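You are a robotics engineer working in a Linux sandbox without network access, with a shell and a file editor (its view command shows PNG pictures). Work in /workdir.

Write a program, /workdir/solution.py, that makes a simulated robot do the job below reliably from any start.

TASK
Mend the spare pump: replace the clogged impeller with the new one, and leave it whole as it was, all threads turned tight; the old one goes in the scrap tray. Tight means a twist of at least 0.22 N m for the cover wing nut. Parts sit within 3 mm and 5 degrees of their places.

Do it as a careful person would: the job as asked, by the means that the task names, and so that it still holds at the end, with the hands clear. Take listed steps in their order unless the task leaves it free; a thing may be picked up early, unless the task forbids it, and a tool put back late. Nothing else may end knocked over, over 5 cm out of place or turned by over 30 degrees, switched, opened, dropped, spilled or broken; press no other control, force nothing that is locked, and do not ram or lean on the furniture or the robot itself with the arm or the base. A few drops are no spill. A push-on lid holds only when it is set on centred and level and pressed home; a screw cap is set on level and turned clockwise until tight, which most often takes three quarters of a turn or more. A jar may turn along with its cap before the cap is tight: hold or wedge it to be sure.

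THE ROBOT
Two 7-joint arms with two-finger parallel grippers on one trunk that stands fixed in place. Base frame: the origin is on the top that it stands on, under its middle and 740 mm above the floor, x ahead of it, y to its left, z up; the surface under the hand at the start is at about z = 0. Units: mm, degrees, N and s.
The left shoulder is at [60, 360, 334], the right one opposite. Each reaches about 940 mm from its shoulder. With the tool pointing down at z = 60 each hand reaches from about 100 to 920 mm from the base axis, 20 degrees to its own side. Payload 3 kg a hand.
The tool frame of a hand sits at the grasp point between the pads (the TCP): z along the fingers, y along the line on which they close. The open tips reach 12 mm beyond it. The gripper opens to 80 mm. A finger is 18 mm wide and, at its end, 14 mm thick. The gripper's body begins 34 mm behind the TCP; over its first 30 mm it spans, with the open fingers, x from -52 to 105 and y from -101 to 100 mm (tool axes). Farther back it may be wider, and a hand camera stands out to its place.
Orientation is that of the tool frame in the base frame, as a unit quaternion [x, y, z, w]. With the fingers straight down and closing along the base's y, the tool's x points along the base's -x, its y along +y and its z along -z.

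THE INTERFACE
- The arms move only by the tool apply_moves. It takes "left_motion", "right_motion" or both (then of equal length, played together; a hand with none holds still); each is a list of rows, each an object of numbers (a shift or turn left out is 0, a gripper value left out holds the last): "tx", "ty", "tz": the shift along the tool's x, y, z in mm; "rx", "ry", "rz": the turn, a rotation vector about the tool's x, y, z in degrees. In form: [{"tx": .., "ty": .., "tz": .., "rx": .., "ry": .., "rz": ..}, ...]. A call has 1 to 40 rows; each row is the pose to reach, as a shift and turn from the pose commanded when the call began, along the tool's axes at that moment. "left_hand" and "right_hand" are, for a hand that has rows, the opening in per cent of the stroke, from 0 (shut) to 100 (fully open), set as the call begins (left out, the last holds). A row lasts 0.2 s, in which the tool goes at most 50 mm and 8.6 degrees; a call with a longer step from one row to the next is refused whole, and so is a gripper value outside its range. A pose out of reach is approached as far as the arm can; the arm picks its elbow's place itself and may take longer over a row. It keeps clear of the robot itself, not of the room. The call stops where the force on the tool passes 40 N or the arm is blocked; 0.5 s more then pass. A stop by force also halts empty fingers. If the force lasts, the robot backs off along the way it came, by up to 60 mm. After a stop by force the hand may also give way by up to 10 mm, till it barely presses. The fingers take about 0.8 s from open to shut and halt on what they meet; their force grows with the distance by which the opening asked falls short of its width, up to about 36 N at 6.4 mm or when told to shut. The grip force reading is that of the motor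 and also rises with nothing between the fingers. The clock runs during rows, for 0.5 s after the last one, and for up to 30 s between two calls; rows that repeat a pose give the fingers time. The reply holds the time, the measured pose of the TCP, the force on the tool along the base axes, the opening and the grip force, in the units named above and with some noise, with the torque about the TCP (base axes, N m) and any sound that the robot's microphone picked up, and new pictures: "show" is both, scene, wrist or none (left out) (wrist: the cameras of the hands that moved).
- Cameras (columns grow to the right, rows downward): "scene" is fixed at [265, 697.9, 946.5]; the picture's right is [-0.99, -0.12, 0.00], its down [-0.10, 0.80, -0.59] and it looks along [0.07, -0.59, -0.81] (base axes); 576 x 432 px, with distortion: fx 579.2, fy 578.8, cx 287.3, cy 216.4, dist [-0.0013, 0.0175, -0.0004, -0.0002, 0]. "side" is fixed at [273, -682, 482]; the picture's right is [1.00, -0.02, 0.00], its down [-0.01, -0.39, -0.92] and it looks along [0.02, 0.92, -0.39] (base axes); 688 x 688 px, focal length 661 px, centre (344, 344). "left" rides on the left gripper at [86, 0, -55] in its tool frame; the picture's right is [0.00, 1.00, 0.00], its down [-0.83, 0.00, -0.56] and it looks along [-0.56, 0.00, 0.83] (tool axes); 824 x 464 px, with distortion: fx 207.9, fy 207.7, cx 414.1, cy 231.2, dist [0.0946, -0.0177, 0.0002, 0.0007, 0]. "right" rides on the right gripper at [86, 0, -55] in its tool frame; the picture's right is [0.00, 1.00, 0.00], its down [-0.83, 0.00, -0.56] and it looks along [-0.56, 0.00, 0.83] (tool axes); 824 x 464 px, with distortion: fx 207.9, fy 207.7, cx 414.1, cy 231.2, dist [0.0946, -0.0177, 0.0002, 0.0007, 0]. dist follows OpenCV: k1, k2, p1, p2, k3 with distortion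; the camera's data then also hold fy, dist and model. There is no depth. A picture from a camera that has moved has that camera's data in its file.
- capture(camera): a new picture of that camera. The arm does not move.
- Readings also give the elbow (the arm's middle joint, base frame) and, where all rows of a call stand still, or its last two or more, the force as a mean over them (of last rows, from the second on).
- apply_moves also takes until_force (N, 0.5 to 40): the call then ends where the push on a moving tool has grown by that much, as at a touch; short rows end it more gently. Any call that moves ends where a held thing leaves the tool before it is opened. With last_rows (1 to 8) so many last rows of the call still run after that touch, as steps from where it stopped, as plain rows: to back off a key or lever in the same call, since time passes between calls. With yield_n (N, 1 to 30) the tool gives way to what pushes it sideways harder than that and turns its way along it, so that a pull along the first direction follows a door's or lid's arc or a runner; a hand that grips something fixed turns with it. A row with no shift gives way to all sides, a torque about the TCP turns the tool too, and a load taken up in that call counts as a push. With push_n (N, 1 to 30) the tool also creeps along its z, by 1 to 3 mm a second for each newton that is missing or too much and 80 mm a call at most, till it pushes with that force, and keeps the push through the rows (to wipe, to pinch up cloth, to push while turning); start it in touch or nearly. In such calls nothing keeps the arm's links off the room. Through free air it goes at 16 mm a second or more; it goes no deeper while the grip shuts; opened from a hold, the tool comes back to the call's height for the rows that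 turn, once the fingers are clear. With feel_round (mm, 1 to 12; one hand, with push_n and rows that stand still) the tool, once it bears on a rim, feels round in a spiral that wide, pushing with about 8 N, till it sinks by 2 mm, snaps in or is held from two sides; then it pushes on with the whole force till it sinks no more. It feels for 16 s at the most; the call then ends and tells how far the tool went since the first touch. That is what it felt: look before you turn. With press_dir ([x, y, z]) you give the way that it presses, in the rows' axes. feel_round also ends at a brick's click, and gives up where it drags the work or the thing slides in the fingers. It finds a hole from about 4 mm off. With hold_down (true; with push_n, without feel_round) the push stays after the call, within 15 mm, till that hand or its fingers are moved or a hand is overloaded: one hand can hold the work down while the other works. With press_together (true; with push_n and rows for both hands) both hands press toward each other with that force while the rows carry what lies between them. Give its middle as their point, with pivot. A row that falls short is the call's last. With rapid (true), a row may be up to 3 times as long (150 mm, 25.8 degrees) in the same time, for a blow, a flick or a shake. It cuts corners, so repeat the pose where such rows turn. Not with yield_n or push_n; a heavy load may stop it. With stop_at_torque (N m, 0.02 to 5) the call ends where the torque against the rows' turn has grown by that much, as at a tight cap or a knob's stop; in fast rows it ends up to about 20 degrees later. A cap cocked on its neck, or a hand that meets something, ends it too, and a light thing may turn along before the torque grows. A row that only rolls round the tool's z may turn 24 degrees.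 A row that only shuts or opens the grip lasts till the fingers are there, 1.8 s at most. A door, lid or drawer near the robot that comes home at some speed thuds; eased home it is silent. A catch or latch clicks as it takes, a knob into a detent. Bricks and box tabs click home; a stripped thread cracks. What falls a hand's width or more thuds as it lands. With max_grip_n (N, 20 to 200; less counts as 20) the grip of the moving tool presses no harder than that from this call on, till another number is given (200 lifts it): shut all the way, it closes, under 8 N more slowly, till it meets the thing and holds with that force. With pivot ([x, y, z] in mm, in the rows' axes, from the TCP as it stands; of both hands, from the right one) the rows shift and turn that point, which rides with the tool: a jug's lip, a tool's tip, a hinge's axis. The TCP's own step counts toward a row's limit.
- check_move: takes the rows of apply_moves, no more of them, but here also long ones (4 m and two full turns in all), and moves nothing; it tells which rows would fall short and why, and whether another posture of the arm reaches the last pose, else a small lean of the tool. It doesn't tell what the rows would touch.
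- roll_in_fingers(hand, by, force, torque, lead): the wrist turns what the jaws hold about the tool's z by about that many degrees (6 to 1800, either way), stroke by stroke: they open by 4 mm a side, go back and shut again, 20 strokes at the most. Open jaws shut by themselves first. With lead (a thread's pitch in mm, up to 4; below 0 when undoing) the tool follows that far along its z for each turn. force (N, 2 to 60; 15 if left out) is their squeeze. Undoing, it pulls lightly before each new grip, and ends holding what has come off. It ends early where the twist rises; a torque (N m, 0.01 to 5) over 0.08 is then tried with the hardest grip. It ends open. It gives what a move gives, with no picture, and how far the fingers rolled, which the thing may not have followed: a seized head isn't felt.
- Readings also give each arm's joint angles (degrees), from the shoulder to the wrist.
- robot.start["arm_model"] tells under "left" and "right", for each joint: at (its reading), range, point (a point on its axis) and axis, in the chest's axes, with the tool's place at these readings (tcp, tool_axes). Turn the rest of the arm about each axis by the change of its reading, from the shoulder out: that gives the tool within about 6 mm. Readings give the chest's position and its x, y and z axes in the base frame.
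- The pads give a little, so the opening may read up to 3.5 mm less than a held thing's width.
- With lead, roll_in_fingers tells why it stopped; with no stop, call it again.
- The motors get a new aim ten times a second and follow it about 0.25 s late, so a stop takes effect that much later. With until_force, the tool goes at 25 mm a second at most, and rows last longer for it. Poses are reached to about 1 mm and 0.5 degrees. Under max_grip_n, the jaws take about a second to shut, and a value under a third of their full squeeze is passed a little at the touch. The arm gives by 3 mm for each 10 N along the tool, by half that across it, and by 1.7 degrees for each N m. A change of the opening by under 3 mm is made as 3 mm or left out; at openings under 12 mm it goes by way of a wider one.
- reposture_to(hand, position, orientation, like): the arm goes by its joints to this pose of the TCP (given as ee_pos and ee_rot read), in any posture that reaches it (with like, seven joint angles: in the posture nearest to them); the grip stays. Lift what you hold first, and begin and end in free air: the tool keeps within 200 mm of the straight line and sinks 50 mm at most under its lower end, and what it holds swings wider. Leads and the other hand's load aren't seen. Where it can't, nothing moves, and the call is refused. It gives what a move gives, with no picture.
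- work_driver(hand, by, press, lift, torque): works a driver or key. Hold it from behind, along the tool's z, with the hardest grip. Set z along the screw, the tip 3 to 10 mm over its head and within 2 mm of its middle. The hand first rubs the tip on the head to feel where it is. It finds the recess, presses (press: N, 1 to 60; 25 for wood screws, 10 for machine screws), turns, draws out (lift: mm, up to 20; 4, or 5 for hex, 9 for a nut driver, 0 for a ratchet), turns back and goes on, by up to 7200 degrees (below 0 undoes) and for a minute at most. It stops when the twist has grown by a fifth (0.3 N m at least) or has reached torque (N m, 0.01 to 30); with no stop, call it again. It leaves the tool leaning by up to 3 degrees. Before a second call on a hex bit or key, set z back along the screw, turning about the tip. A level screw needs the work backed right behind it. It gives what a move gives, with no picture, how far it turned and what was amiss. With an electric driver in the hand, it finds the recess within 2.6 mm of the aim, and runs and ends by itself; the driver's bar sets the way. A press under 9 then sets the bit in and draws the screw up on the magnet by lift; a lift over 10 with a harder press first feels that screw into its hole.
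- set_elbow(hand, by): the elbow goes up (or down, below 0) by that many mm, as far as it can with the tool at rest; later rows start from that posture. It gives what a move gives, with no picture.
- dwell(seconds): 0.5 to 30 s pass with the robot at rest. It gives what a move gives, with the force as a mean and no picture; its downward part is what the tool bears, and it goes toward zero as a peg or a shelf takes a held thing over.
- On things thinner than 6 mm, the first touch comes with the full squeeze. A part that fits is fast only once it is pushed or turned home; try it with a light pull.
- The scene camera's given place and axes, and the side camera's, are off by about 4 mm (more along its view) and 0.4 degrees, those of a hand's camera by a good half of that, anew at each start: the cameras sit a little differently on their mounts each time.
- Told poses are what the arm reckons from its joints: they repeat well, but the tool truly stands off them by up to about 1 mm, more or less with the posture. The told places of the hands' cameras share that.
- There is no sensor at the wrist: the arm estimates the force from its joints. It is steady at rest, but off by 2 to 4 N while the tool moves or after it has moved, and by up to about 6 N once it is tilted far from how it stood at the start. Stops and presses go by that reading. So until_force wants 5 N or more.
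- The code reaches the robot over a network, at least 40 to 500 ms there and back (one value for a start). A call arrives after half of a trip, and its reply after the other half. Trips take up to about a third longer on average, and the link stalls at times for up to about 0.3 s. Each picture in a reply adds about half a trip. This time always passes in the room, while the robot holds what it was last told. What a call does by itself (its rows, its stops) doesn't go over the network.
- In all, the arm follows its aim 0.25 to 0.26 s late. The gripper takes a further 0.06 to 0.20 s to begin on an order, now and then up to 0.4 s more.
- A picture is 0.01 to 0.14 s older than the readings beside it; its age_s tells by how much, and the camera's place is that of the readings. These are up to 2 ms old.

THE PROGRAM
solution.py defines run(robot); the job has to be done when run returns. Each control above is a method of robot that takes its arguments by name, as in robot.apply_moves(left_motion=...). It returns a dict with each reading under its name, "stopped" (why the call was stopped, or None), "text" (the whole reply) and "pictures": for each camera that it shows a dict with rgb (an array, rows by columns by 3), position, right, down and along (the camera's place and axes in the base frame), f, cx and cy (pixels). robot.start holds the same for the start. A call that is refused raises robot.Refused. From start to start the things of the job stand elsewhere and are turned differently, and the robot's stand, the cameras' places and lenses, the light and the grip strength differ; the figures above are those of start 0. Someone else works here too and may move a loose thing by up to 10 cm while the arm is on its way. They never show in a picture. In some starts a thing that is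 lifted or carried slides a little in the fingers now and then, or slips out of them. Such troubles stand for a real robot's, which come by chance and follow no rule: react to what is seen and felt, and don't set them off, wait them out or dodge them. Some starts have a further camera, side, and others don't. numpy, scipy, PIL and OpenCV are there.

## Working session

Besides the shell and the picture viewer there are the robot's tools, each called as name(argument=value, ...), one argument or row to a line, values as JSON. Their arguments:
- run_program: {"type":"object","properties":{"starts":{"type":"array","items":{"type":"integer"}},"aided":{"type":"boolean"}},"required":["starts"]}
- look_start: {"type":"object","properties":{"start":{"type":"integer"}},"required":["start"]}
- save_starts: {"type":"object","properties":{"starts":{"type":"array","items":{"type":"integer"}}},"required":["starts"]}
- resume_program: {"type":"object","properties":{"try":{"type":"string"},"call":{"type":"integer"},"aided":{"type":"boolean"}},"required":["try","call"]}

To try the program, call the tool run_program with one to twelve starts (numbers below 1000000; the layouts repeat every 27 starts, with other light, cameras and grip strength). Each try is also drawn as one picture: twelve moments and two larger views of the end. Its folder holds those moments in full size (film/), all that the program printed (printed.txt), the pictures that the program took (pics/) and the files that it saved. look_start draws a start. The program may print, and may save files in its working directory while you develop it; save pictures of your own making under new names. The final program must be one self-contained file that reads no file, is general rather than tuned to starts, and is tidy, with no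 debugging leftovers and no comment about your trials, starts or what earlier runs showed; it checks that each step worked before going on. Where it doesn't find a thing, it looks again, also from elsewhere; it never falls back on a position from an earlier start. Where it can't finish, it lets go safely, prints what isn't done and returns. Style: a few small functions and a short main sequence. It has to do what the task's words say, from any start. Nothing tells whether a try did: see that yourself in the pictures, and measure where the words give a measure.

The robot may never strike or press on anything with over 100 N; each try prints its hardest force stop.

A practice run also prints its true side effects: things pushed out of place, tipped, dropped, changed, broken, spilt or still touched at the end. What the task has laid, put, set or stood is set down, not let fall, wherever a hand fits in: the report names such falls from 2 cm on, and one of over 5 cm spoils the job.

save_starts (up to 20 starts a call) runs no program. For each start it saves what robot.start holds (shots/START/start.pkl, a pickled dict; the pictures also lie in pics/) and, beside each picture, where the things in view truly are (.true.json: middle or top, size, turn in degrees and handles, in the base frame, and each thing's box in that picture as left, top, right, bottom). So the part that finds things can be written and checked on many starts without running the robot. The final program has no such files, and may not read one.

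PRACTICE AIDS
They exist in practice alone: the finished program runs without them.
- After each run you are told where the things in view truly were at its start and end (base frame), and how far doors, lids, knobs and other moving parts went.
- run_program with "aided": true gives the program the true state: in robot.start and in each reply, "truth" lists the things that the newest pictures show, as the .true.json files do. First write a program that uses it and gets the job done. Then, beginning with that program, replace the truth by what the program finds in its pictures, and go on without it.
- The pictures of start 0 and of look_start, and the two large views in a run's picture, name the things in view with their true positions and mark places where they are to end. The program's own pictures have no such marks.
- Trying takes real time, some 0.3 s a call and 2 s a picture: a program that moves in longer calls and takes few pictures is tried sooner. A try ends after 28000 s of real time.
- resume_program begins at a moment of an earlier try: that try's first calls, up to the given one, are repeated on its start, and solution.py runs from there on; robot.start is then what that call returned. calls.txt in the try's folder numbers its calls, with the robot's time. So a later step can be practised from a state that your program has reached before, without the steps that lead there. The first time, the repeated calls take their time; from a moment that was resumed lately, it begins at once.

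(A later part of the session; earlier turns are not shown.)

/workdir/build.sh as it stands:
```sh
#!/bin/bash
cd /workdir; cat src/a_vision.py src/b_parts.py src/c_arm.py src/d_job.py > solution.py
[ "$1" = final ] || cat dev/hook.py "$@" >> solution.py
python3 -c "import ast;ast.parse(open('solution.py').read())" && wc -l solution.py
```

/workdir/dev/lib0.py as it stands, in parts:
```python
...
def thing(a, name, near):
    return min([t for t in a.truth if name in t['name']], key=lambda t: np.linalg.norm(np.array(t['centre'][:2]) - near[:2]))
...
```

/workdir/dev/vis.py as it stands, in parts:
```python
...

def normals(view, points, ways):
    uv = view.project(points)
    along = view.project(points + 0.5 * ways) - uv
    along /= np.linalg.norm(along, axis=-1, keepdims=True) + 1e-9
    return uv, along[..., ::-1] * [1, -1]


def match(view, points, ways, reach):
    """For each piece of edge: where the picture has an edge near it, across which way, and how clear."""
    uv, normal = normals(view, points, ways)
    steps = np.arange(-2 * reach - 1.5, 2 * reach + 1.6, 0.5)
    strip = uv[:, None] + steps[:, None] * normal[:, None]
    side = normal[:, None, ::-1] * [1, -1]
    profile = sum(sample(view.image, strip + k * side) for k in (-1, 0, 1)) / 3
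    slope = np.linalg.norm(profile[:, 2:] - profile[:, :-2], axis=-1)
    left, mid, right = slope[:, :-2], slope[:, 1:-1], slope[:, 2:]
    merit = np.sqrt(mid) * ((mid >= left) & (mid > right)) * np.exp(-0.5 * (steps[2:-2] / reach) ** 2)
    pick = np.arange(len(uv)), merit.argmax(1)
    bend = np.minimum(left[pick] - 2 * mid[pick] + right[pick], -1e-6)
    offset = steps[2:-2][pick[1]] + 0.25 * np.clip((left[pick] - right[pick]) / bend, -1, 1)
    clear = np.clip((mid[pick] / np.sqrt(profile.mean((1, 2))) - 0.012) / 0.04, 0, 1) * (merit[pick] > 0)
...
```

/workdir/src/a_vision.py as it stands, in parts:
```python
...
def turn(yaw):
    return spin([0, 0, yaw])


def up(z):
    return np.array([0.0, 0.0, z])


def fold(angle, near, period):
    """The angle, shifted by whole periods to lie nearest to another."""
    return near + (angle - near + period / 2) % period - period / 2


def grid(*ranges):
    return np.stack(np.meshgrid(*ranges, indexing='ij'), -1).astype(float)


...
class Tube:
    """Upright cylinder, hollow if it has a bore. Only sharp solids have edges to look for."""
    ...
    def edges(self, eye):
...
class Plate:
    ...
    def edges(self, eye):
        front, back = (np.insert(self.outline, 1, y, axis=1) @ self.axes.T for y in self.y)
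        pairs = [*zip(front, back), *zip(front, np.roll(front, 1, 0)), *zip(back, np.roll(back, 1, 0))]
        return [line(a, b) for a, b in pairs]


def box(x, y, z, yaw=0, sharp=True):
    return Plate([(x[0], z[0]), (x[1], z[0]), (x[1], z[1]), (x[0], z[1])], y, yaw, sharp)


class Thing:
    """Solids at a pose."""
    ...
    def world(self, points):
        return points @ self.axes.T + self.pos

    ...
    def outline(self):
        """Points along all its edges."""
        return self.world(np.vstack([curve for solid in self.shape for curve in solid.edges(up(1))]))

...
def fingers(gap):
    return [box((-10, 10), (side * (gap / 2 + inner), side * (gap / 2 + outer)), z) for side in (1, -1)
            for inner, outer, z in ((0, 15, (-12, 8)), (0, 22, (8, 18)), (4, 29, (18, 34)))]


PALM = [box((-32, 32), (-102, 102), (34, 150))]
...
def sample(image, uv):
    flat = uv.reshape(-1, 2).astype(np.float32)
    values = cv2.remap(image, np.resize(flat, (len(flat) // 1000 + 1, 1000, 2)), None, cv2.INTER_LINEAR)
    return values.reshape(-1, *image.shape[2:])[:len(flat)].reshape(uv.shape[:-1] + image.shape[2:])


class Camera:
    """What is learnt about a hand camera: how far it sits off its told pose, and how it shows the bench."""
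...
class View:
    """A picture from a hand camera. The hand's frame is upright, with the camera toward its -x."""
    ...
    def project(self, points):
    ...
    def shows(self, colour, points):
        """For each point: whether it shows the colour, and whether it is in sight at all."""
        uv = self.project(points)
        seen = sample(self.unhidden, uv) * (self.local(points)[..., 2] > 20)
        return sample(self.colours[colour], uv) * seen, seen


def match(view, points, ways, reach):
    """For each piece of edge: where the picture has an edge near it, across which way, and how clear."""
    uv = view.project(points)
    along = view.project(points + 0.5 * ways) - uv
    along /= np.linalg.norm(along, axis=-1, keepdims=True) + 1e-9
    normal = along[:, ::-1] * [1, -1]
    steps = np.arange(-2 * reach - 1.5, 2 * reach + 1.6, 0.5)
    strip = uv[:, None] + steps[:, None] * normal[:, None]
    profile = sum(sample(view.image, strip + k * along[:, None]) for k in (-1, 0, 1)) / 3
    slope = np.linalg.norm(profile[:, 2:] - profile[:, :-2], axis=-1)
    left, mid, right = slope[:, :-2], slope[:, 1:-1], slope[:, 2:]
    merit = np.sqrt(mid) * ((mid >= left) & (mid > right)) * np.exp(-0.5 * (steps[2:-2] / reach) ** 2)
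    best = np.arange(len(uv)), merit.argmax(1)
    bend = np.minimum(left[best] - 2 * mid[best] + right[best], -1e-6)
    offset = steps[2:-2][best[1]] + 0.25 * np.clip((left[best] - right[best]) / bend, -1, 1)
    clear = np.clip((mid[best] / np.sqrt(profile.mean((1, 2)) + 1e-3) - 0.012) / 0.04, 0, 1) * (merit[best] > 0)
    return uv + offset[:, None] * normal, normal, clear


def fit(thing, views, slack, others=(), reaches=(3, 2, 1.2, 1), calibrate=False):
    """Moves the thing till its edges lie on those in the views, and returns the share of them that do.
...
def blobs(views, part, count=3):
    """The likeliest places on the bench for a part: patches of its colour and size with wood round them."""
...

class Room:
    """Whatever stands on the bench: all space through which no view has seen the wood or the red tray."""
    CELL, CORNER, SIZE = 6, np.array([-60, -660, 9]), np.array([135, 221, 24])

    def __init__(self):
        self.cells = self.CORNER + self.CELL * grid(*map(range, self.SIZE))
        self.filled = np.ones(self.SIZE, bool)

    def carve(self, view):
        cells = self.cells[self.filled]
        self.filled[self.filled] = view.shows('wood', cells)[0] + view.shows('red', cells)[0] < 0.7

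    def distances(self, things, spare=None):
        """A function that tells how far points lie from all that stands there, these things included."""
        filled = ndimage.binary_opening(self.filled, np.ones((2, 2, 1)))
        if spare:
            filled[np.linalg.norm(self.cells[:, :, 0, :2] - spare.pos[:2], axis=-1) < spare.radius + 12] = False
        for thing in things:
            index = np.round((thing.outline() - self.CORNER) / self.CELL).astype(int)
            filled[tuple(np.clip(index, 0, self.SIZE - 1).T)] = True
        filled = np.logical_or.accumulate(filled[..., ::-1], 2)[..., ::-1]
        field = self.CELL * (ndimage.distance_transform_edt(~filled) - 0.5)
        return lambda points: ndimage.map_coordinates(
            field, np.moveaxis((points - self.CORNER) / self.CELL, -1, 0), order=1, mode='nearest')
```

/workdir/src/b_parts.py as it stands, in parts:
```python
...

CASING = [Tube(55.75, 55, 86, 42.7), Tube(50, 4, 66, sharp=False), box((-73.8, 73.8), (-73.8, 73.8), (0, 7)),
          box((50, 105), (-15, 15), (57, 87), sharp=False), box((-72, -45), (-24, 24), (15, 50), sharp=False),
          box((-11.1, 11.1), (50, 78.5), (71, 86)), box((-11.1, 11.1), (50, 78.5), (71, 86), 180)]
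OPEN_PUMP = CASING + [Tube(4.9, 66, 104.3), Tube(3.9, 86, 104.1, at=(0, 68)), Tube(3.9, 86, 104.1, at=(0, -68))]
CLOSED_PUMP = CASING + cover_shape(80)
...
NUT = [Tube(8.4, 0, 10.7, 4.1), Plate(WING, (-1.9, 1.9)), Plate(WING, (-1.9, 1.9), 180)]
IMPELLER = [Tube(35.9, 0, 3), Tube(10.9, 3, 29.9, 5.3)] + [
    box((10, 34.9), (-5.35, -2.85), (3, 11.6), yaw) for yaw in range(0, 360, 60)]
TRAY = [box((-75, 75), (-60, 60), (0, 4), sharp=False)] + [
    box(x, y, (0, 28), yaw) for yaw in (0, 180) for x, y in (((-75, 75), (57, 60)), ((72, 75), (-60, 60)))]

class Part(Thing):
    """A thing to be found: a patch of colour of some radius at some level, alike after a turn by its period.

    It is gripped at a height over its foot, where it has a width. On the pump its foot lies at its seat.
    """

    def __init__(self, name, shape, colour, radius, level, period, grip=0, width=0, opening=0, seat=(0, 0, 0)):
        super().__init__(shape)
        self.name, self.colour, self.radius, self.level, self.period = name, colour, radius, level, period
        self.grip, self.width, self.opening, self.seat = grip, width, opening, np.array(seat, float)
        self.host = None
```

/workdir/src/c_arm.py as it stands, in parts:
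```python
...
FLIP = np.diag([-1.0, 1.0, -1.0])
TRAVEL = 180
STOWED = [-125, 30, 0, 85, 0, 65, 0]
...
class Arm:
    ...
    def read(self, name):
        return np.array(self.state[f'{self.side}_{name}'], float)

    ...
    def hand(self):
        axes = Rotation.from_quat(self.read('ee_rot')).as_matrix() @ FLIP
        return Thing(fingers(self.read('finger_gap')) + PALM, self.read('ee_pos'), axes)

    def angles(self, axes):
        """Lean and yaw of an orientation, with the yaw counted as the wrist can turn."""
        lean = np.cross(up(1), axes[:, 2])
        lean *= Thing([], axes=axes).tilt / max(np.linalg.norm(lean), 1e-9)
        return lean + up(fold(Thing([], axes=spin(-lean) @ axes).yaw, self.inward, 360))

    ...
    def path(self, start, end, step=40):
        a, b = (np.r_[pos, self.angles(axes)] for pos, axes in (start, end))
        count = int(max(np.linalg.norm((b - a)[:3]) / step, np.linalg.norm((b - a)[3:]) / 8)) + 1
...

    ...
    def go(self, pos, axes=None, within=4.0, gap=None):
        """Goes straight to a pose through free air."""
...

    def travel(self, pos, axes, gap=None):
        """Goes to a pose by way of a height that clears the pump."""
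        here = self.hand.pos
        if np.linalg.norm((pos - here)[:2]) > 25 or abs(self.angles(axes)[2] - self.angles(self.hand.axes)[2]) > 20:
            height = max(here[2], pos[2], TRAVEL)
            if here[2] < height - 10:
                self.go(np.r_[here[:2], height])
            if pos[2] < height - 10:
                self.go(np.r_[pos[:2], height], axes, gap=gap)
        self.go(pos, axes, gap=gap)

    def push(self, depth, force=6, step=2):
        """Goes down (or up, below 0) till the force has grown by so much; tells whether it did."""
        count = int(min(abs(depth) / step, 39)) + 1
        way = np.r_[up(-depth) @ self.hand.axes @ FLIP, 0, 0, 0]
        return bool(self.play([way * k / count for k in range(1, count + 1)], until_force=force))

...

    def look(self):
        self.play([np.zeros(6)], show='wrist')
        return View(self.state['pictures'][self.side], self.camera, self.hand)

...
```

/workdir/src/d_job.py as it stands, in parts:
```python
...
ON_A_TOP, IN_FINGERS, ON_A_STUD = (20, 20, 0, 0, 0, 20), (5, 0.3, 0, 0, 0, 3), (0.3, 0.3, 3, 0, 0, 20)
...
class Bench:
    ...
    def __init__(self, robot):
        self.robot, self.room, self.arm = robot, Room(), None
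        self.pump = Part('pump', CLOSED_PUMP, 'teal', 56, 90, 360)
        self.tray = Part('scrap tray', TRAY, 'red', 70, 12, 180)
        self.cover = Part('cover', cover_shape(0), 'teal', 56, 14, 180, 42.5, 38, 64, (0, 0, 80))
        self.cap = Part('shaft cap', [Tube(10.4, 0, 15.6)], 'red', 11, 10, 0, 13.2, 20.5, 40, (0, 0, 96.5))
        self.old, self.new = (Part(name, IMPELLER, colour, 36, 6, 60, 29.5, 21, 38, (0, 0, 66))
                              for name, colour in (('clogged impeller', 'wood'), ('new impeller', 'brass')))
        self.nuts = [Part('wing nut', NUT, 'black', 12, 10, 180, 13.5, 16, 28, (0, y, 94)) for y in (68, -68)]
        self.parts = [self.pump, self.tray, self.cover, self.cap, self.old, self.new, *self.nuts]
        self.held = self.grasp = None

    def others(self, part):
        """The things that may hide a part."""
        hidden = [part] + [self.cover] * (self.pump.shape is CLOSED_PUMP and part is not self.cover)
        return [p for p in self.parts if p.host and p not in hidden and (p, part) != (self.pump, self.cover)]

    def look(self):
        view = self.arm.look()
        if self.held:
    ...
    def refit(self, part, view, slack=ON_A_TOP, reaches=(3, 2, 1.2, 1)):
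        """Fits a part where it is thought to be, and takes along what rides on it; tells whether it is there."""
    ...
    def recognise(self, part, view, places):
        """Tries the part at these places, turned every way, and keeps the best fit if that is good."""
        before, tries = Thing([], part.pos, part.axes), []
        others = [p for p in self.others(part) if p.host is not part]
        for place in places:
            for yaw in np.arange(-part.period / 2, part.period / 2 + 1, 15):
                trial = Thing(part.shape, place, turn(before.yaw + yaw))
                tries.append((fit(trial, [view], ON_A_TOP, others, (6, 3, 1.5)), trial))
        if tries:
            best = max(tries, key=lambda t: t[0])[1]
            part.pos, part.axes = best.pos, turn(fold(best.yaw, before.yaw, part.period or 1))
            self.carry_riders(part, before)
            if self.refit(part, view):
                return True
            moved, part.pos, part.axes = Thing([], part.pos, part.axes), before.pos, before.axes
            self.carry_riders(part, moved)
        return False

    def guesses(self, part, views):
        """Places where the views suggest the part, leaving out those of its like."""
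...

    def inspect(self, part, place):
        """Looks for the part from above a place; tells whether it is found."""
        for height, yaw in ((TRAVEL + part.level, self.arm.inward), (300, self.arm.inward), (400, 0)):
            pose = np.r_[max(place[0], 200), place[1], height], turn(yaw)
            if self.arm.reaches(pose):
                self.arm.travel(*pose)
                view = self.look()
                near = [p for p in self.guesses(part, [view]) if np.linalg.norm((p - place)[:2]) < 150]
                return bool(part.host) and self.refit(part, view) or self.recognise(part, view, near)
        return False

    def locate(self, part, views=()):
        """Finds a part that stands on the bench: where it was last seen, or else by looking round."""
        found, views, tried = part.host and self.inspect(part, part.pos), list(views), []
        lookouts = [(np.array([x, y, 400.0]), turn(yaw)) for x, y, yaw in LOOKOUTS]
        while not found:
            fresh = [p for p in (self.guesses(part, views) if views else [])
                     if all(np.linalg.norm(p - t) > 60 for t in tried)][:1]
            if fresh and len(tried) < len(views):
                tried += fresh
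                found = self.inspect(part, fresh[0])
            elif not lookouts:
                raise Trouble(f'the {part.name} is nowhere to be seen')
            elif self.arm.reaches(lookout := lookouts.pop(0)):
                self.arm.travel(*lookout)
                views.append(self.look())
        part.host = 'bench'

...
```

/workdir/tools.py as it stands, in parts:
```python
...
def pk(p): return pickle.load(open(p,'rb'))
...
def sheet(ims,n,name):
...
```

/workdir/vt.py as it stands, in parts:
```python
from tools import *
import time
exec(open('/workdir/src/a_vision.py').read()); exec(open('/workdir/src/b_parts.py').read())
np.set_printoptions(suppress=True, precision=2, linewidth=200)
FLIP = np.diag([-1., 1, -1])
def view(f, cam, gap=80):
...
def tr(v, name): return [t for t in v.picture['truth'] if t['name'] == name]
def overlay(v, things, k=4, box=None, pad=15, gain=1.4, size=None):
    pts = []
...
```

run_program(
  starts=[0,7],
  aided=true,
)

```text
start 0: the program ran to its end; ended at 89 s after 63 calls; force stops 0; side effects: none; picture: runs/018_start0/film.png
truly, at the start (base frame, mm): new impeller middle [138.0, -53.0, 15.0], turned -27.0 degrees; pump cover middle [245.0, 150.0, 106.0], turned -90.0 degrees; shaft cap middle [245.0, 150.0, 105.0], turned -90.0 degrees; cover wing nut middle [245.0, 218.0, 105.0], turned -90.0 degrees; cover wing nut middle [245.0, 82.0, 105.0], turned -90.0 degrees; scrap top [307.0, -58.0, 4.0], turned -76.0 degrees; pump leaflet middle [567.0, 267.0, 133.0], turned -73.0 degrees
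truly, at the end (base frame, mm): new impeller middle [138.0, -53.0, 15.0], turned -27.0 degrees; pump cover middle [245.0, 150.0, 106.0], turned -90.0 degrees; shaft cap middle [245.0, 150.0, 105.0], turned -90.0 degrees; cover wing nut middle [245.0, 218.0, 105.0], turned -90.0 degrees; cover wing nut middle [245.0, 82.0, 105.0], turned -90.0 degrees; scrap top [307.0, -58.0, 4.0], turned -76.0 degrees
FAILED n
    try: _run(_Robot(robot))
         ~~~~^^^^^^^^^^^^^^^
  File "solution.py", line 900, in run
    step(bench)
    ~~~~^^^^^^^
  File "solution.py", line 574, in survey
    self.locate(self.new, views)
    ~~~~~~~~~~~^^^^^^^^^^^^^^^^^
  File "solution.py", line 549, in locate
    raise Trouble(f'the {part.name} is nowhere to be seen')
<run_path>.Trouble: the new impeller is nowhere to be seen

start 7: the program ran to its end; ended at 59 s after 43 calls; force stops 0; side effects: none; picture: runs/018_start7/film.png
truly, at the start (base frame, mm): new impeller middle [119.0, -11.0, 15.0], turned -34.0 degrees; pump cover middle [195.0, 200.0, 106.0], turned -90.0 degrees; cover wing nut middle [195.0, 268.0, 105.0], turned -90.0 degrees; cover wing nut middle [195.0, 132.0, 105.0], turned -90.0 degrees; scrap top [272.0, 9.0, 4.0], turned -96.0 degrees; pump leaflet middle [557.0, 267.0, 133.0], turned -79.0 degrees
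truly, at the end (base frame, mm): new impeller middle [119.0, -11.0, 15.0], turned -34.0 degrees; pump cover middle [195.0, 200.0, 106.0], turned -90.0 degrees; shaft cap middle [195.0, 200.0, 105.0], turned -90.0 degrees; cover wing nut middle [195.0, 268.0, 105.0], turned -90.0 degrees; cover wing nut middle [195.0, 132.0, 105.0], turned -90.0 degrees; scrap top [272.0, 9.0, 4.0], turned -96.0 degrees
FAILED n
    try: _run(_Robot(robot))
         ~~~~^^^^^^^^^^^^^^^
  File "solution.py", line 900, in run
    step(bench)
    ~~~~^^^^^^^
  File "solution.py", line 573, in survey
    self.locate(self.tray, views)
    ~~~~~~~~~~~^^^^^^^^^^^^^^^^^^
  File "solution.py", line 549, in locate
    raise Trouble(f'the {part.name} is nowhere to be seen')
<run_path>.Trouble: the scrap tray is nowhere to be seen
```

```bash
cd /workdir && sed -E 's/ F=\[.*gap=/ g=/' runs/018_start0/log.txt | cut -c1-200 | head -75 | tail -62; grep -E "FIT|check" runs/018_start7/log.txt | cut -c1-200
```

```text
      FIT pump q=0.87 at [246.9 148.2   0. ] yaw=-180.0 tilt=0.0 err=[ 1.9 -1.8  0. ] eyaw=-180 tilt=0
#13 23.7 survey>calibrate>go p=[247.7, 148.5, 299.3] y=90.0 t=0.1 g=80.0 
#14 24.6 calibrate>look>look p=[247.6, 148.7, 299.3] y=90.0 t=0.1 g=80.0 
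#16 27.8 survey>calibrate>go p=[246.7, 148.2, 180.2] y=10.0 t=0.2 g=80.0 
#17 28.7 calibrate>look>look p=[247.0, 148.2, 180.2] y=10.1 t=0.1 g=80.0 
#19 31.6 survey>calibrate>go p=[247.2, 148.4, 179.8] y=90.3 t=0.4 g=80.0 
#20 32.5 calibrate>look>look p=[247.2, 148.4, 179.8] y=90.0 t=0.3 g=80.0 
#22 35.7 survey>calibrate>go p=[247.2, 147.7, 180.4] y=170.1 t=0.1 g=80.0 
#23 36.6 calibrate>look>look p=[247.0, 148.1, 180.3] y=169.9 t=0.1 g=80.0 
      FIT pump q=0.86 at [245.3 149.1   0. ] yaw=-180.0 tilt=0.0 err=[ 0.3 -0.9  0. ] eyaw=-180 tilt=0 mount [0.41, 1.56, -1.94, 0.07, -0.25, -0.18]
#25 38.2 inspect>travel>go p=[247.1, 147.8, 191.5] y=169.9 t=0.1 g=80.0 
#26 40.8 inspect>travel>go p=[307.7, -57.0, 192.7] y=90.0 t=0.5 g=80.0 
#27 41.9 inspect>look>look p=[307.6, -56.7, 192.7] y=90.2 t=0.4 g=80.0 
      FIT scrap tray q=0.72 at [307.4 -59.5  -0. ] yaw=-76.4 tilt=0.0 err=[ 0.4 -1.5 -0. ] eyaw=-0 tilt=None
#29 44.0 inspect>travel>go p=[200.3, -50.4, 186.2] y=90.2 t=0.1 g=80.0 
#30 44.8 inspect>look>look p=[200.2, -50.4, 186.2] y=90.2 t=0.1 g=80.0 
      FIT new impeller q=0.41 at [136.8 -57.6   0. ] yaw=-1.5 tilt=0.0 err=[-1.2 -4.6  0. ] eyaw=4 tilt=0 !!
   check right hand would fall short: row 1 (row 1: joint 2, 4 at its end (1 is at the shoulder); short by 19.0 mm and 0.0 degrees; no clear posture reaches the last pose from here; it does with the t
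#33 47.1 inspect>travel>go p=[200.0, -50.2, 300.7] y=90.2 t=0.3 g=80.0 
#34 48.6 inspect>travel>go p=[199.8, -174.4, 299.6] y=89.8 t=0.0 g=80.0 
#35 49.5 inspect>look>look p=[200.0, -174.4, 299.7] y=89.7 t=0.2 g=80.0 
      FIT new impeller q=0.31 at [  53.3 -180.1   -0. ] yaw=-14.7 tilt=0.0 err=[ -84.7 -127.1   -0. ] eyaw=-10 tilt=0 !!
   check right hand would fall short: row 4 (row 4: the arm would meet the robot's body; short by 19.0 mm and 8.0 degrees; another posture of the arm reaches the last pose)
#38 51.6 locate>travel>go p=[200.2, -174.7, 400.5] y=89.7 t=0.3 g=80.0 
#39 52.9 locate>travel>go p=[300.1, -229.0, 399.6] y=90.4 t=0.5 g=80.0 
#40 53.8 locate>look>look p=[299.9, -229.4, 399.3] y=90.4 t=0.3 g=80.0 
#42 57.8 inspect>travel>go p=[351.9, 203.7, 400.9] y=89.7 t=0.3 g=80.0 
#43 59.7 inspect>travel>go p=[350.0, 206.6, 186.2] y=90.2 t=0.7 g=80.0 
#44 61.3 inspect>look>look p=[351.1, 206.7, 184.9] y=90.2 t=0.6 g=80.0 
      FIT new impeller q=0.25 at [336.2 138.1  -0. ] yaw=10.6 tilt=0.0 err=[198.2 191.1  -0. ] eyaw=16 tilt=0 !!
#46 63.8 locate>travel>go p=[350.8, 207.3, 400.7] y=90.1 t=0.2 g=80.0 
#47 67.0 locate>travel>go p=[420.3, 0.3, 400.0] y=-0.1 t=0.2 g=80.0 
#48 67.9 locate>look>look p=[420.2, 0.6, 400.1] y=0.0 t=0.1 g=80.0 
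   check right hand would fall short: row 2 (row 2: joint 2, 4 at its end (1 is at the shoulder); short by 41.0 mm and 10.0 degrees; no clear posture reaches the last pose from here; it does with the 
#51 71.5 inspect>travel>go p=[200.2, -208.0, 400.4] y=90.2 t=0.4 g=80.0 
#52 73.1 inspect>travel>go p=[199.6, -207.0, 299.8] y=89.8 t=0.3 g=80.0 
#53 74.0 inspect>look>look p=[199.6, -207.0, 299.9] y=89.7 t=0.3 g=80.0 
      FIT new impeller q=0.32 at [  52.6 -187.6   -0. ] yaw=20.5 tilt=0.0 err=[ -85.4 -134.6   -0. ] eyaw=26 tilt=0 !!
#55 76.2 locate>travel>go p=[198.9, -206.7, 400.7] y=89.7 t=0.2 g=80.0 
#56 78.8 locate>travel>go p=[260.1, -0.7, 399.7] y=90.1 t=0.2 g=80.0 
#57 79.7 locate>look>look p=[260.1, -0.7, 399.6] y=90.1 t=0.3 g=80.0 
#59 84.4 inspect>travel>go p=[517.7, -537.9, 396.5] y=90.2 t=0.2 g=80.0 
#60 87.0 inspect>travel>go p=[517.3, -541.1, 186.3] y=90.2 t=0.2 g=80.0 
#61 87.9 inspect>look>look p=[517.4, -541.1, 186.1] y=90.2 t=0.2 g=80.0 
      FIT new impeller q=0.29 at [ 609.7 -545.6    0. ] yaw=-18.4 tilt=0.0 err=[ 471.7 -492.6    0. ] eyaw=-13 tilt=0 !!
   check right hand would fall short: row 2 (row 2: the arm is stretched; short by 37.0 mm and 0.0 degrees; no clear posture reaches the last pose from here; it does with the tool turned by [30.0, 0.0
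   check right hand would fall short: row 4 (row 4: joint 2, 7 at its end (1 is at the shoulder); short by 2.0 mm and 7.0 degrees; another posture of the arm reaches the last pose)
Traceback (most recent call last):
  File "solution.py", line 955, in run
    try: _run(_Robot(robot))
         ~~~~^^^^^^^^^^^^^^^
  File "solution.py", line 900, in run
    step(bench)
    ~~~~^^^^^^^
  File "solution.py", line 574, in survey
    self.locate(self.new, views)
    ~~~~~~~~~~~^^^^^^^^^^^^^^^^^
  File "solution.py", line 549, in locate
    raise Trouble(f'the {part.name} is nowhere to be seen')
<run_path>.Trouble: the new impeller is nowhere to be seen

END cpu 7
      FIT pump q=0.91 at [198.3 197.4   0. ] yaw=-0.1 tilt=0.0 err=[ 3.3 -2.6  0. ] eyaw=-0 tilt=0 !!
      FIT pump q=0.87 at [195.3 199.8   0. ] yaw=-0.0 tilt=0.0 err=[ 0.3 -0.2  0. ] eyaw=-0 tilt=0 mount [2.0, 2.97, -1.43, 0.06, -0.22, -0.14]
      FIT scrap tray q=0.53 at [273.3   9.7  -0. ] yaw=85.5 tilt=0.0 err=[ 1.3  0.7 -0. ] eyaw=2 tilt=None
   check right hand would fall short: row 4 (row 4: the arm would meet the robot's body; short by 13.0 mm and 8.0 degrees; another posture of the arm reaches the last pose)
   check right hand would fall short: row 1 (row 1: the arm is stretched; short by 33.0 mm and 0.0 degrees; no clear posture reaches the last pose from here; it does with the tool turned by [30.0, 0.0
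```

```bash
cd /workdir && ls runs/018_start7/pics | head -30; head -12 runs/018_start7/calls.txt | cut -c1-150; python3 - <<'EOF'
s=open('src/a_vision.py').read()
s=s.replace('''def match(view, points, ways, reach):
    """For each piece of edge: where the picture has an edge near it, across which way, and how clear."""
    uv = view.project(points)
    along = view.project(points + 0.5 * ways) - uv
    along /= np.linalg.norm(along, axis=-1, keepdims=True) + 1e-9
    normal = along[:, ::-1] * [1, -1]
''','''def normals(view, points, ways):
    along = view.project(points + 0.5 * ways) - view.project(points)
    return along[:, ::-1] * [1, -1] / (np.linalg.norm(along, axis=1, keepdims=True) + 1e-9)


def slide(thing, view, others, span):
    """Shifts the thing over its top to where its edges meet the strongest ones in the picture."""
    points, ways = thing.edges(view, others)
    if len(points):
        points, shifts = thing.world(points), grid(*[np.linspace(-span, span, 19)] * 2, [0]).reshape(-1, 3)
        uv, normal = view.project(points + shifts[:, None]), normals(view, points, ways @ thing.axes.T)
        slope = np.linalg.norm(sample(view.image, uv + normal) - sample(view.image, uv - normal), axis=-1)
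        thing.pos = thing.pos + shifts[np.sqrt(slope).mean(1).argmax()]


def match(view, points, ways, reach):
    """For each piece of edge: where the picture has an edge near it, across which way, and how clear."""
    uv, normal = view.project(points), normals(view, points, ways)
    along = normal[:, ::-1] * [-1, 1]
''')
s=s.replace('''        """Points along all its edges."""
        return self.world(np.vstack([curve for solid in self.shape for curve in solid.edges(up(1))]))''','''        return self.world(np.vstack([curve for solid in self.shape if solid.sharp for curve in solid.edges(up(1))]))''')
open('src/a_vision.py','w').write(s)
s=open('src/b_parts.py').read()
a=s.index('CASING ='); b=s.index('OPEN_PUMP')
s=s[:a]+'''CASING = [Tube(55.75, 55, 86, 42.7), Tube(50, 4, 66, sharp=False), box((-73.8, 73.8), (-73.8, 73.8), (0, 7))] + [
    solid for yaw in (0, 180) for solid in (box((-11.1, 11.1), (50, 78.5), (71, 86), yaw),
                                            box((50, 105), (-15, 15), (57, 87), yaw, sharp=False),
                                            box((45, 72), (-24, 24), (15, 50), yaw, sharp=False))]
'''+s[b:]
a=s.index('TRAY ='); b=s.index('\n\n\nclass Part')
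s=s[:a]+'TRAY = [box((-74.5, 74.5), (-59.5, 59.5), (0, 27.5))]'+s[b:]
open('src/b_parts.py','w').write(s)
EOF
cat >> vt.py <<'EOF'
def views(run):
    d=run if run.startswith('runs') else 'runs/'+run
    out={}; cams={}
    files=sorted(glob.glob(d+'/pics/*.png')); V=pk(d+'/views.pkl')
    files=[f for f in files if not os.path.basename(f).startswith('000_')]
    assert len(files)==len(V),(len(files),len(V))
    return {v['n']:dict(v,file=f) for f,v in zip(files,V)}
def mk(v, mount=None):
    cam=Camera(); cam.mount=v['mount'] if mount is None else mount; cam.wood=v['wood']
    p=dict(v['meta'],rgb=cv2.cvtColor(cv2.imread(v['file']),cv2.COLOR_BGR2RGB),truth=v['truth'])
    return View(p,cam,Thing(fingers(v['gap'])+PALM,v['ee_pos'],Rotation.from_quat(v['ee_rot']).as_matrix()@FLIP))
EOF
cat > t8.py <<'EOF'
from vt import *
P={'scrap':Part('t',TRAY,'red',70,12,180),'new impeller':Part('i',IMPELLER,'brass',36,6,60),'pump cover':Part('pump',CLOSED_PUMP,'teal',56,90,180)}
def rec(part,v,place):
    tries=[]
    for yaw in np.arange(0,part.period,10 if part.period<100 else 15):
        t=Thing(part.shape,place,turn(yaw)); slide(t,v,[],14); tries.append((fit(t,[v],(20,20,0,0,0,20),[],(4,2,1.2,1)),t))
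    tries.sort(key=lambda t:-t[0]); return tries
ims=[]
for run,n,name in (('018_start0',27,'scrap'),('018_start0',30,'new impeller'),('018_start7',27,'scrap'),('018_start0',11,'pump cover')):
    V=views(run); print(list(V)); n=min(V,key=lambda k:abs(k-n)); v=mk(V[n]); part=P[name]
    t=tr(v,name)[0]; c=np.array(t.get('centre',t.get('top')))
    b=blobs([v],part)[0]; t0=time.time(); r=rec(part,v,b)
    print(name,b-c,[(round(q,2),np.round(x.pos[:2]-c[:2],1).tolist(),round(x.yaw)) for q,x in r[:6]],time.time()-t0)
    ims.append(overlay(v,[r[0][1]],size=450))
sheet(ims,4,'v/b.png')
EOF
python3 t8.py
```

```text
000_left.json
000_left.png
000_right.json
000_right.png
000_scene.json
000_scene.png
000_side.json
000_side.png
006_left.json
006_left.png
007_right.json
007_right.png
013_right.json
013_right.png
017_right.json
017_right.png
021_right.json
021_right.png
024_right.json
024_right.png
028_right.json
028_right.png
032_right.json
032_right.png
038_right.json
038_right.png
042_right.json
042_right.png
046_right.json
046_right.png
1 0.8 s apply_moves
2 1.6 s apply_moves
3 4.5 s apply_moves
4 7.5 s apply_moves
5 8.2 s apply_moves
6 9.0 s apply_moves
7 14.7 s reposture_to
8 14.8 s check_move
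9 17.9 s apply_moves
10 19.4 s apply_moves
11 20.1 s apply_moves
12 21.6 s check_move
[5, 6, 11, 14, 17, 20, 23, 27, 30, 35, 40, 44, 48, 53, 57, 61]
scrap [ 0.5  3.  -4. ] [(0.45, [2.4, -0.8], 103), (0.41, [-0.8, -1.1], 1), (0.36, [14.3, -0.8], 92), (0.34, [14.2, 15.2], 14), (0.27, [13.5, 16.0], 164), (0.26, [-4.2, 17.2], 74)] 0.2663438320159912
[5, 6, 11, 14, 17, 20, 23, 27, 30, 35, 40, 44, 48, 53, 57, 61]
new impeller [ -5.5 -12.  -15. ] [(0.83, [-0.2, -0.6], -4), (0.82, [-0.2, -0.6], 55), (0.75, [-0.1, -0.7], 0), (0.71, [-0.2, -0.6], 48), (0.61, [-0.2, -0.5], 33), (0.58, [-0.2, -0.5], 17)] 0.3164689540863037
[5, 6, 11, 14, 17, 20, 23, 27, 32, 35, 38, 43]
scrap [ 0.5  6.  -4. ] [(0.45, [-5.5, 1.8], 90), (0.4, [-14.2, -3.6], 166), (0.38, [10.3, -4.7], 0), (0.37, [6.0, 20.7], 59), (0.34, [6.5, 12.5], 150), (0.33, [4.8, 19.9], 121)] 0.2657358646392822
[5, 6, 11, 14, 17, 20, 23, 27, 30, 35, 40, 44, 48, 53, 57, 61]
pump cover [   7.5   -7.5 -106. ] [(0.87, [1.9, -1.8], 0), (0.6, [1.8, -1.9], 14), (0.59, [1.7, -1.9], 163), (0.59, [1.8, -1.9], 90), (0.54, [1.7, -2.0], 150), (0.51, [1.7, -2.0], 75)] 1.0820791721343994
```

View /workdir/v/b.png

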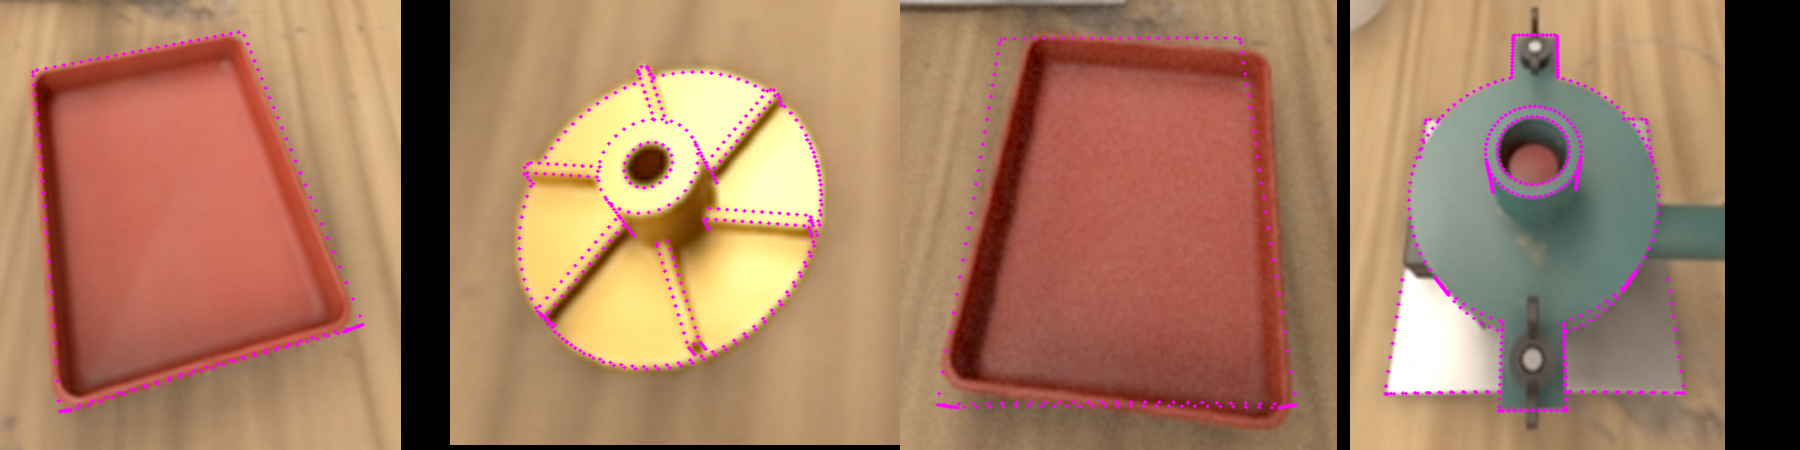

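```bash
cd /workdir && cat > t8.py <<'EOF'
from vt import *
def rec(part,v,place):
    tries=[]
    for yaw in np.arange(0,part.period,6):
        t=Thing(part.shape,place,turn(yaw)); slide(t,v,[],14); tries.append((fit(t,[v],(20,20,0,0,0,20),[],(4,2,1.2,1)),t))
    tries.sort(key=lambda t:-t[0]); return tries
VS=[mk(views('018_start0')[27]),mk(views('018_start7')[27])]
for s in (12,16,20,22,25):
    cr=Camera(); d=f'runs/017_start{s}/'
    view(d+('sL' if s==25 else 'sR')+'.pkl',cr)
    V=[view(d+n+'.pkl',cr) for n in ('s3','c0','c1','c3')]
    c=tr(V[0],'pump cover')[0]['centre']
    pump=Thing(CLOSED_PUMP,[c[0],c[1],0]); nuts=[Thing(NUT,[c[0],c[1]+y,94],turn(90)) for y in (68,-68)]
    fit(pump,V,(20,20,0,0,0,20),nuts,(5,3,2,1.2,1),True)
    VS+=[v for v in (view(d+'i0.pkl',cr),) if tr(v,'scrap')]
def rim(a,b,z): return [box(x, y, (z-0.01, z), yaw) for yaw in (0, 180) for x, y in (((-68, 68), (b-0.01, b)), ((a-0.01, a), (-53, 53)))]
for shape in (rim(75,60,27),rim(74.5,59.5,27),rim(75,60,26),rim(74.5,59.5,26),rim(74.5,59.5,28),rim(74,59,27)):
    out=[]
    for v in VS:
        t=tr(v,'scrap')[0]; x=Thing(shape,[*t['top'][:2],0],turn(t['yaw'])); q=fit(x,[v],(20,20,0,0,0,20)); out.append(f"{q:.2f}/{np.linalg.norm(x.pos[:2]-t['top'][:2]):.1f}")
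    print(out)
part=Part('t',rim(74.5,59.5,27),'red',70,12,180); ims=[]
for v in VS:
    t=tr(v,'scrap')[0]; c=np.array(t['top']); b=blobs([v],part)[0]; t0=time.time(); r=rec(part,v,b)
    print(b-c,[(round(q,2),np.round(x.pos[:2]-c[:2],1).tolist(),round(fold(x.yaw-t['yaw'],0,180))) for q,x in r[:4]],time.time()-t0)
    ims.append(overlay(v,[r[0][1]],size=400))
sheet(ims,4,'v/b.png')
EOF
python3 t8.py
```

```text
['0.59/1.5', '0.57/0.5', '0.95/1.9', '0.96/1.4', '0.00/0.0', '0.66/2.3', '0.80/1.5']
['0.55/2.2', '0.80/1.3', '0.95/1.2', '0.95/1.2', '0.00/0.0', '0.58/2.0', '0.67/1.2']
['0.49/1.7', '0.65/0.9', '0.96/1.9', '0.97/1.4', '0.00/0.0', '0.65/2.5', '0.74/1.7']
['0.67/2.0', '0.86/1.3', '0.94/1.3', '0.95/1.1', '0.00/0.0', '0.82/2.5', '0.69/2.1']
['0.57/1.0', '0.65/0.7', '0.95/1.3', '0.96/1.9', '0.00/0.0', '0.66/1.6', '0.71/0.8']
['0.71/1.6', '0.89/1.4', '0.93/0.5', '0.86/2.4', '0.00/0.0', '0.90/2.0', '0.74/1.6']
[ 0.5  3.  -4. ] [(0.78, [2.2, -1.6], -1), (0.74, [2.3, -1.6], 0), (0.51, [-0.7, -7.1], 77), (0.5, [14.0, 15.7], 90)] 1.486210823059082
[ 0.5  6.  -4. ] [(0.81, [1.3, -0.5], 0), (0.6, [-0.3, 0.7], -3), (0.55, [-13.4, 14.8], -90), (0.47, [1.9, 0.4], 1)] 1.4862256050109863
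[-0.5 54.  -4. ] [(0.63, [-10.6, 42.0], -24), (0.61, [-4.5, 56.9], 66), (0.46, [-13.5, 65.7], -18), (0.44, [-13.4, 41.4], -28)] 1.1754305362701416
[ 7.5  1.5 -4. ] [(0.96, [-0.7, 1.0], 0), (0.7, [1.1, 3.0], 0), (0.58, [-1.0, 2.3], -2), (0.49, [11.9, -7.6], -90)] 1.3245117664337158Traceback (most recent call last):
  File "/workdir/t8.py", line 24, in <module>
    t=tr(v,'scrap')[0]; c=np.array(t['top']); b=blobs([v],part)[0]; t0=time.time(); r=rec(part,v,b)
                                                ~~~~~~~~~~~~~~~^^^
IndexError: index 0 is out of bounds for axis 0 with size 0
```

```bash
cd /workdir && python3 - <<'EOF'
s=open('src/a_vision.py').read()
s=s.replace('''class Room:
''','''def rectangle(view, colour, middle):
    """Middle, yaw and sides (the long one first) of the patch of colour round a point."""
    points = middle + grid(range(-130, 131, 2), range(-130, 131, 2), [0])[:, :, 0]
    labels = ndimage.label(ndimage.binary_fill_holes(view.shows(colour, points)[0] > 0.5))[0]
    (x, y), sides, yaw = cv2.minAreaRect(points[labels == labels[65, 65]][:, :2].astype(np.float32))
    return np.array([x, y, 0]), yaw + 90 * (sides[1] > sides[0]), np.sort(sides)[::-1]


class Room:
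''')
s+='''
    def is_low(self, way, pump):
        """Whether nothing ahead of the robot that is taller than the pump stands near a way of the hand."""
        tall = self.cells[:, :, -1, :2][ndimage.binary_opening(self.filled[:, :, -1], np.ones((4, 4)))]
        tall = tall[(tall[:, 0] > 250) & (np.linalg.norm(tall - pump.pos[:2], axis=1) > 100)]
        return np.linalg.norm(tall - way[:, None, :2], axis=-1).min(initial=999) > 115
'''
open('src/a_vision.py','w').write(s)

s=open('src/c_arm.py').read()
a=s.index('    def travel('); b=s.index('    def push(')
s=s[:a]+s[b:]
s=s.replace('TRAVEL = 180','LOW, HIGH = 180, 300')
open('src/c_arm.py','w').write(s)

s=open('src/d_job.py').read()
s=s.replace('TRAVEL','LOW').replace('self.arm.travel(','self.travel(').replace('arm.travel(','self.travel(')
s=s.replace("'teal', 56, 90, 360)","'teal', 56, 90, 180)")
s=s.replace('''    def look(self):
''','''    def travel(self, pos, axes, gap=None):
        """Takes the hand to a pose by way of a height that clears all between."""
        arm, here = self.arm, self.arm.hand
        if np.linalg.norm((pos - here.pos)[:2]) > 25 or abs(arm.angles(axes)[2] - arm.angles(here.axes)[2]) > 20:
            height = LOW if self.room.is_low(np.linspace(here.pos, pos, 12), self.pump) else HIGH
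            if here.pos[2] < height - 10:
                arm.go(np.r_[here.pos[:2], height])
            if pos[2] < height - 10:
                arm.go(np.r_[pos[:2], height], axes, gap=gap)
        arm.go(pos, axes, gap=gap)

    def look(self):
''',1)
s=s.replace('''            for yaw in np.arange(-part.period / 2, part.period / 2 + 1, 15):
                trial = Thing(part.shape, place, turn(before.yaw + yaw))
                tries.append((fit(trial, [view], ON_A_TOP, others, (6, 3, 1.5)), trial))
''','''            for yaw in range(0, part.period + 1, 12):
                trial = Thing(part.shape, place, turn(before.yaw + yaw))
                slide(trial, view, others, 6 + part.radius / 4)
                tries.append((fit(trial, [view], ON_A_TOP, others, (4, 2, 1.2)), trial))
''')
a=s.index('    def inspect('); b=s.index('    def locate(')
s=s[:a]+'''    def measure_tray(self, view, places):
        for place in places:
            pos, yaw, sides = rectangle(view, 'red', place + up(27))
            if np.abs(sides - [150, 120]).max() < 14:
                before, self.tray.pos, self.tray.axes = Thing([], self.tray.pos, self.tray.axes), pos, turn(yaw)
                return True
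        return False

    def inspect(self, part, place):
        """Looks for the part from above a place; tells whether it is found."""
        place = np.r_[place[:2], 0]
        heights = [LOW + part.level] * self.room.is_low(place[None], part if part is self.pump else self.pump) + [HIGH, 400]
        poses = [(np.r_[max(place[0], 200), place[1], z], turn(yaw)) for z in heights for yaw in (self.arm.inward, 0)]
        pose = next(filter(self.arm.reaches, poses), None)
        if not pose:
            return False
        self.travel(*pose)
        view = self.look()
        near = [p for p in self.guesses(part, [view]) if np.linalg.norm(p - place) < 150]
        if part is self.tray:
            return self.measure_tray(view, near)
        return bool(part.host) and self.refit(part, view) or self.recognise(part, view, near)

'''+s[b:]
s=s.replace("[LOW + part.level] * self.room.is_low(place[None], part if part is self.pump else self.pump)","[LOW + part.level] * bool(self.pump.host and self.room.is_low(place[None], self.pump))")
s=s.replace("if p.host and p not in hidden and (p, part) != (self.pump, self.cover)]","if p.host and p not in hidden and (p, part) != (self.pump, self.cover)\n                and p is not part.host or p is part.host is self.pump and part is not self.cover]")
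open('src/d_job.py','w').write(s)
EOF
python3 - <<'EOF'
import re
s=open('/workdir/src/d_job.py').read()
a=s.index('    def others('); b=s.index('    def travel(')
s=s[:a]+'''    def others(self, part):
        """The things that may hide a part or stand in its way."""
        twins = {self.pump, self.cover} if self.pump.shape is CLOSED_PUMP else set()
        same = twins if part in twins else {part, self.tray if part.host is self.tray else part}
        return [p for p in self.parts if p.host and p not in same]

'''+s[b:]
open('/workdir/src/d_job.py','w').write(s)
EOF
./build.sh
```

```text
999 solution.py
```

run_program(
  starts=[0,7],
  aided=true,
)

```text
start 0: the program ran to its end; ended at 332 s after 227 calls; force stops 0; side effects: none; picture: runs/019_start0/film.png
truly, at the start (base frame, mm): new impeller middle [138.0, -53.0, 15.0], turned -27.0 degrees; pump cover middle [245.0, 150.0, 106.0], turned -90.0 degrees; shaft cap middle [245.0, 150.0, 105.0], turned -90.0 degrees; cover wing nut middle [245.0, 218.0, 105.0], turned -90.0 degrees; cover wing nut middle [245.0, 82.0, 105.0], turned -90.0 degrees; scrap top [307.0, -58.0, 4.0], turned -76.0 degrees; pump leaflet middle [567.0, 267.0, 133.0], turned -73.0 degrees
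truly, at the end (base frame, mm): new impeller middle [138.0, -53.0, 15.0], turned -27.0 degrees; pump cover middle [245.0, 150.0, 106.0], turned -90.0 degrees; shaft cap middle [245.0, 150.0, 105.0], turned -90.0 degrees; cover wing nut middle [240.0, 320.0, 11.0], turned 138.0 degrees; cover wing nut middle [245.0, 82.0, 110.0], turned -66.0 degrees; scrap top [307.0, -58.0, 4.0], turned -76.0 degrees; spare pump body middle [258.0, 150.0, 53.0], turned -90.0 degrees; scrap tray middle [307.0, -58.0, 14.0], turned -76.0 degrees; pump leaflet middle [567.0, 267.0, 133.0], turned -73.0 degrees; penlight middle [190.0, -210.0, 11.0], turned 1.0 degrees; grease tub middle [30.0, -170.0, 35.0], turned -86.0 degrees
FAILED  File "solution.py", line 995, in run
    try: _run(_Robot(robot))
         ~~~~^^^^^^^^^^^^^^^
  File "solution.py", line 940, in run
    step(bench)
    ~~~~^^^^^^^
  File "solution.py", line 883, in open_pump
    unscrew(bench, nut)
    ~~~~~~~^^^^^^^^^^^^
  File "solution.py", line 832, in unscrew
    raise Trouble("a wing nut doesn't come off")
<run_path>.Trouble: a wing nut doesn't come off

start 7: the program ran to its end; ended at 102 s after 88 calls; force stops 0; side effects: none; picture: runs/019_start7/film.png
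truly, at the start (base frame, mm): new impeller middle [119.0, -11.0, 15.0], turned -34.0 degrees; pump cover middle [195.0, 200.0, 106.0], turned -90.0 degrees; cover wing nut middle [195.0, 268.0, 105.0], turned -90.0 degrees; cover wing nut middle [195.0, 132.0, 105.0], turned -90.0 degrees; scrap top [272.0, 9.0, 4.0], turned -96.0 degrees; pump leaflet middle [557.0, 267.0, 133.0], turned -79.0 degrees
truly, at the end (base frame, mm): new impeller middle [119.0, -11.0, 15.0], turned -34.0 degrees; pump cover middle [195.0, 200.0, 106.0], turned -90.0 degrees; shaft cap middle [195.0, 200.0, 105.0], turned -90.0 degrees; cover wing nut middle [195.0, 268.0, 107.0], turned 65.0 degrees; cover wing nut middle [195.0, 132.0, 105.0], turned -90.0 degrees; clogged impeller middle [195.0, 200.0, 81.0], turned -90.0 degrees; scrap top [272.0, 9.0, 4.0], turned -96.0 degrees; spare pump body middle [208.0, 200.0, 53.0], turned -90.0 degrees; scrap tray middle [272.0, 9.0, 14.0], turned -96.0 degrees; pump leaflet middle [557.0, 267.0, 133.0], turned -79.0 degrees
FAILED 75):
       ~~~~~~~~^^^^^^^^^^^^^^^^
  File "solution.py", line 810, in grip_nut
    return bench.close_on(nut, bench.first_reached(poses, sweep)[1], ON_A_STUD)
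                               ~~~~~~~~~~~~~~~~~~~^^^^^^^^^^^^^^
  File "solution.py", line 642, in first_reached
    raise Trouble(f"the arm can't get at {np.round(poses[0][0])}")
<run_path>.Trouble: the arm can't get at [195. 268. 109.]
```

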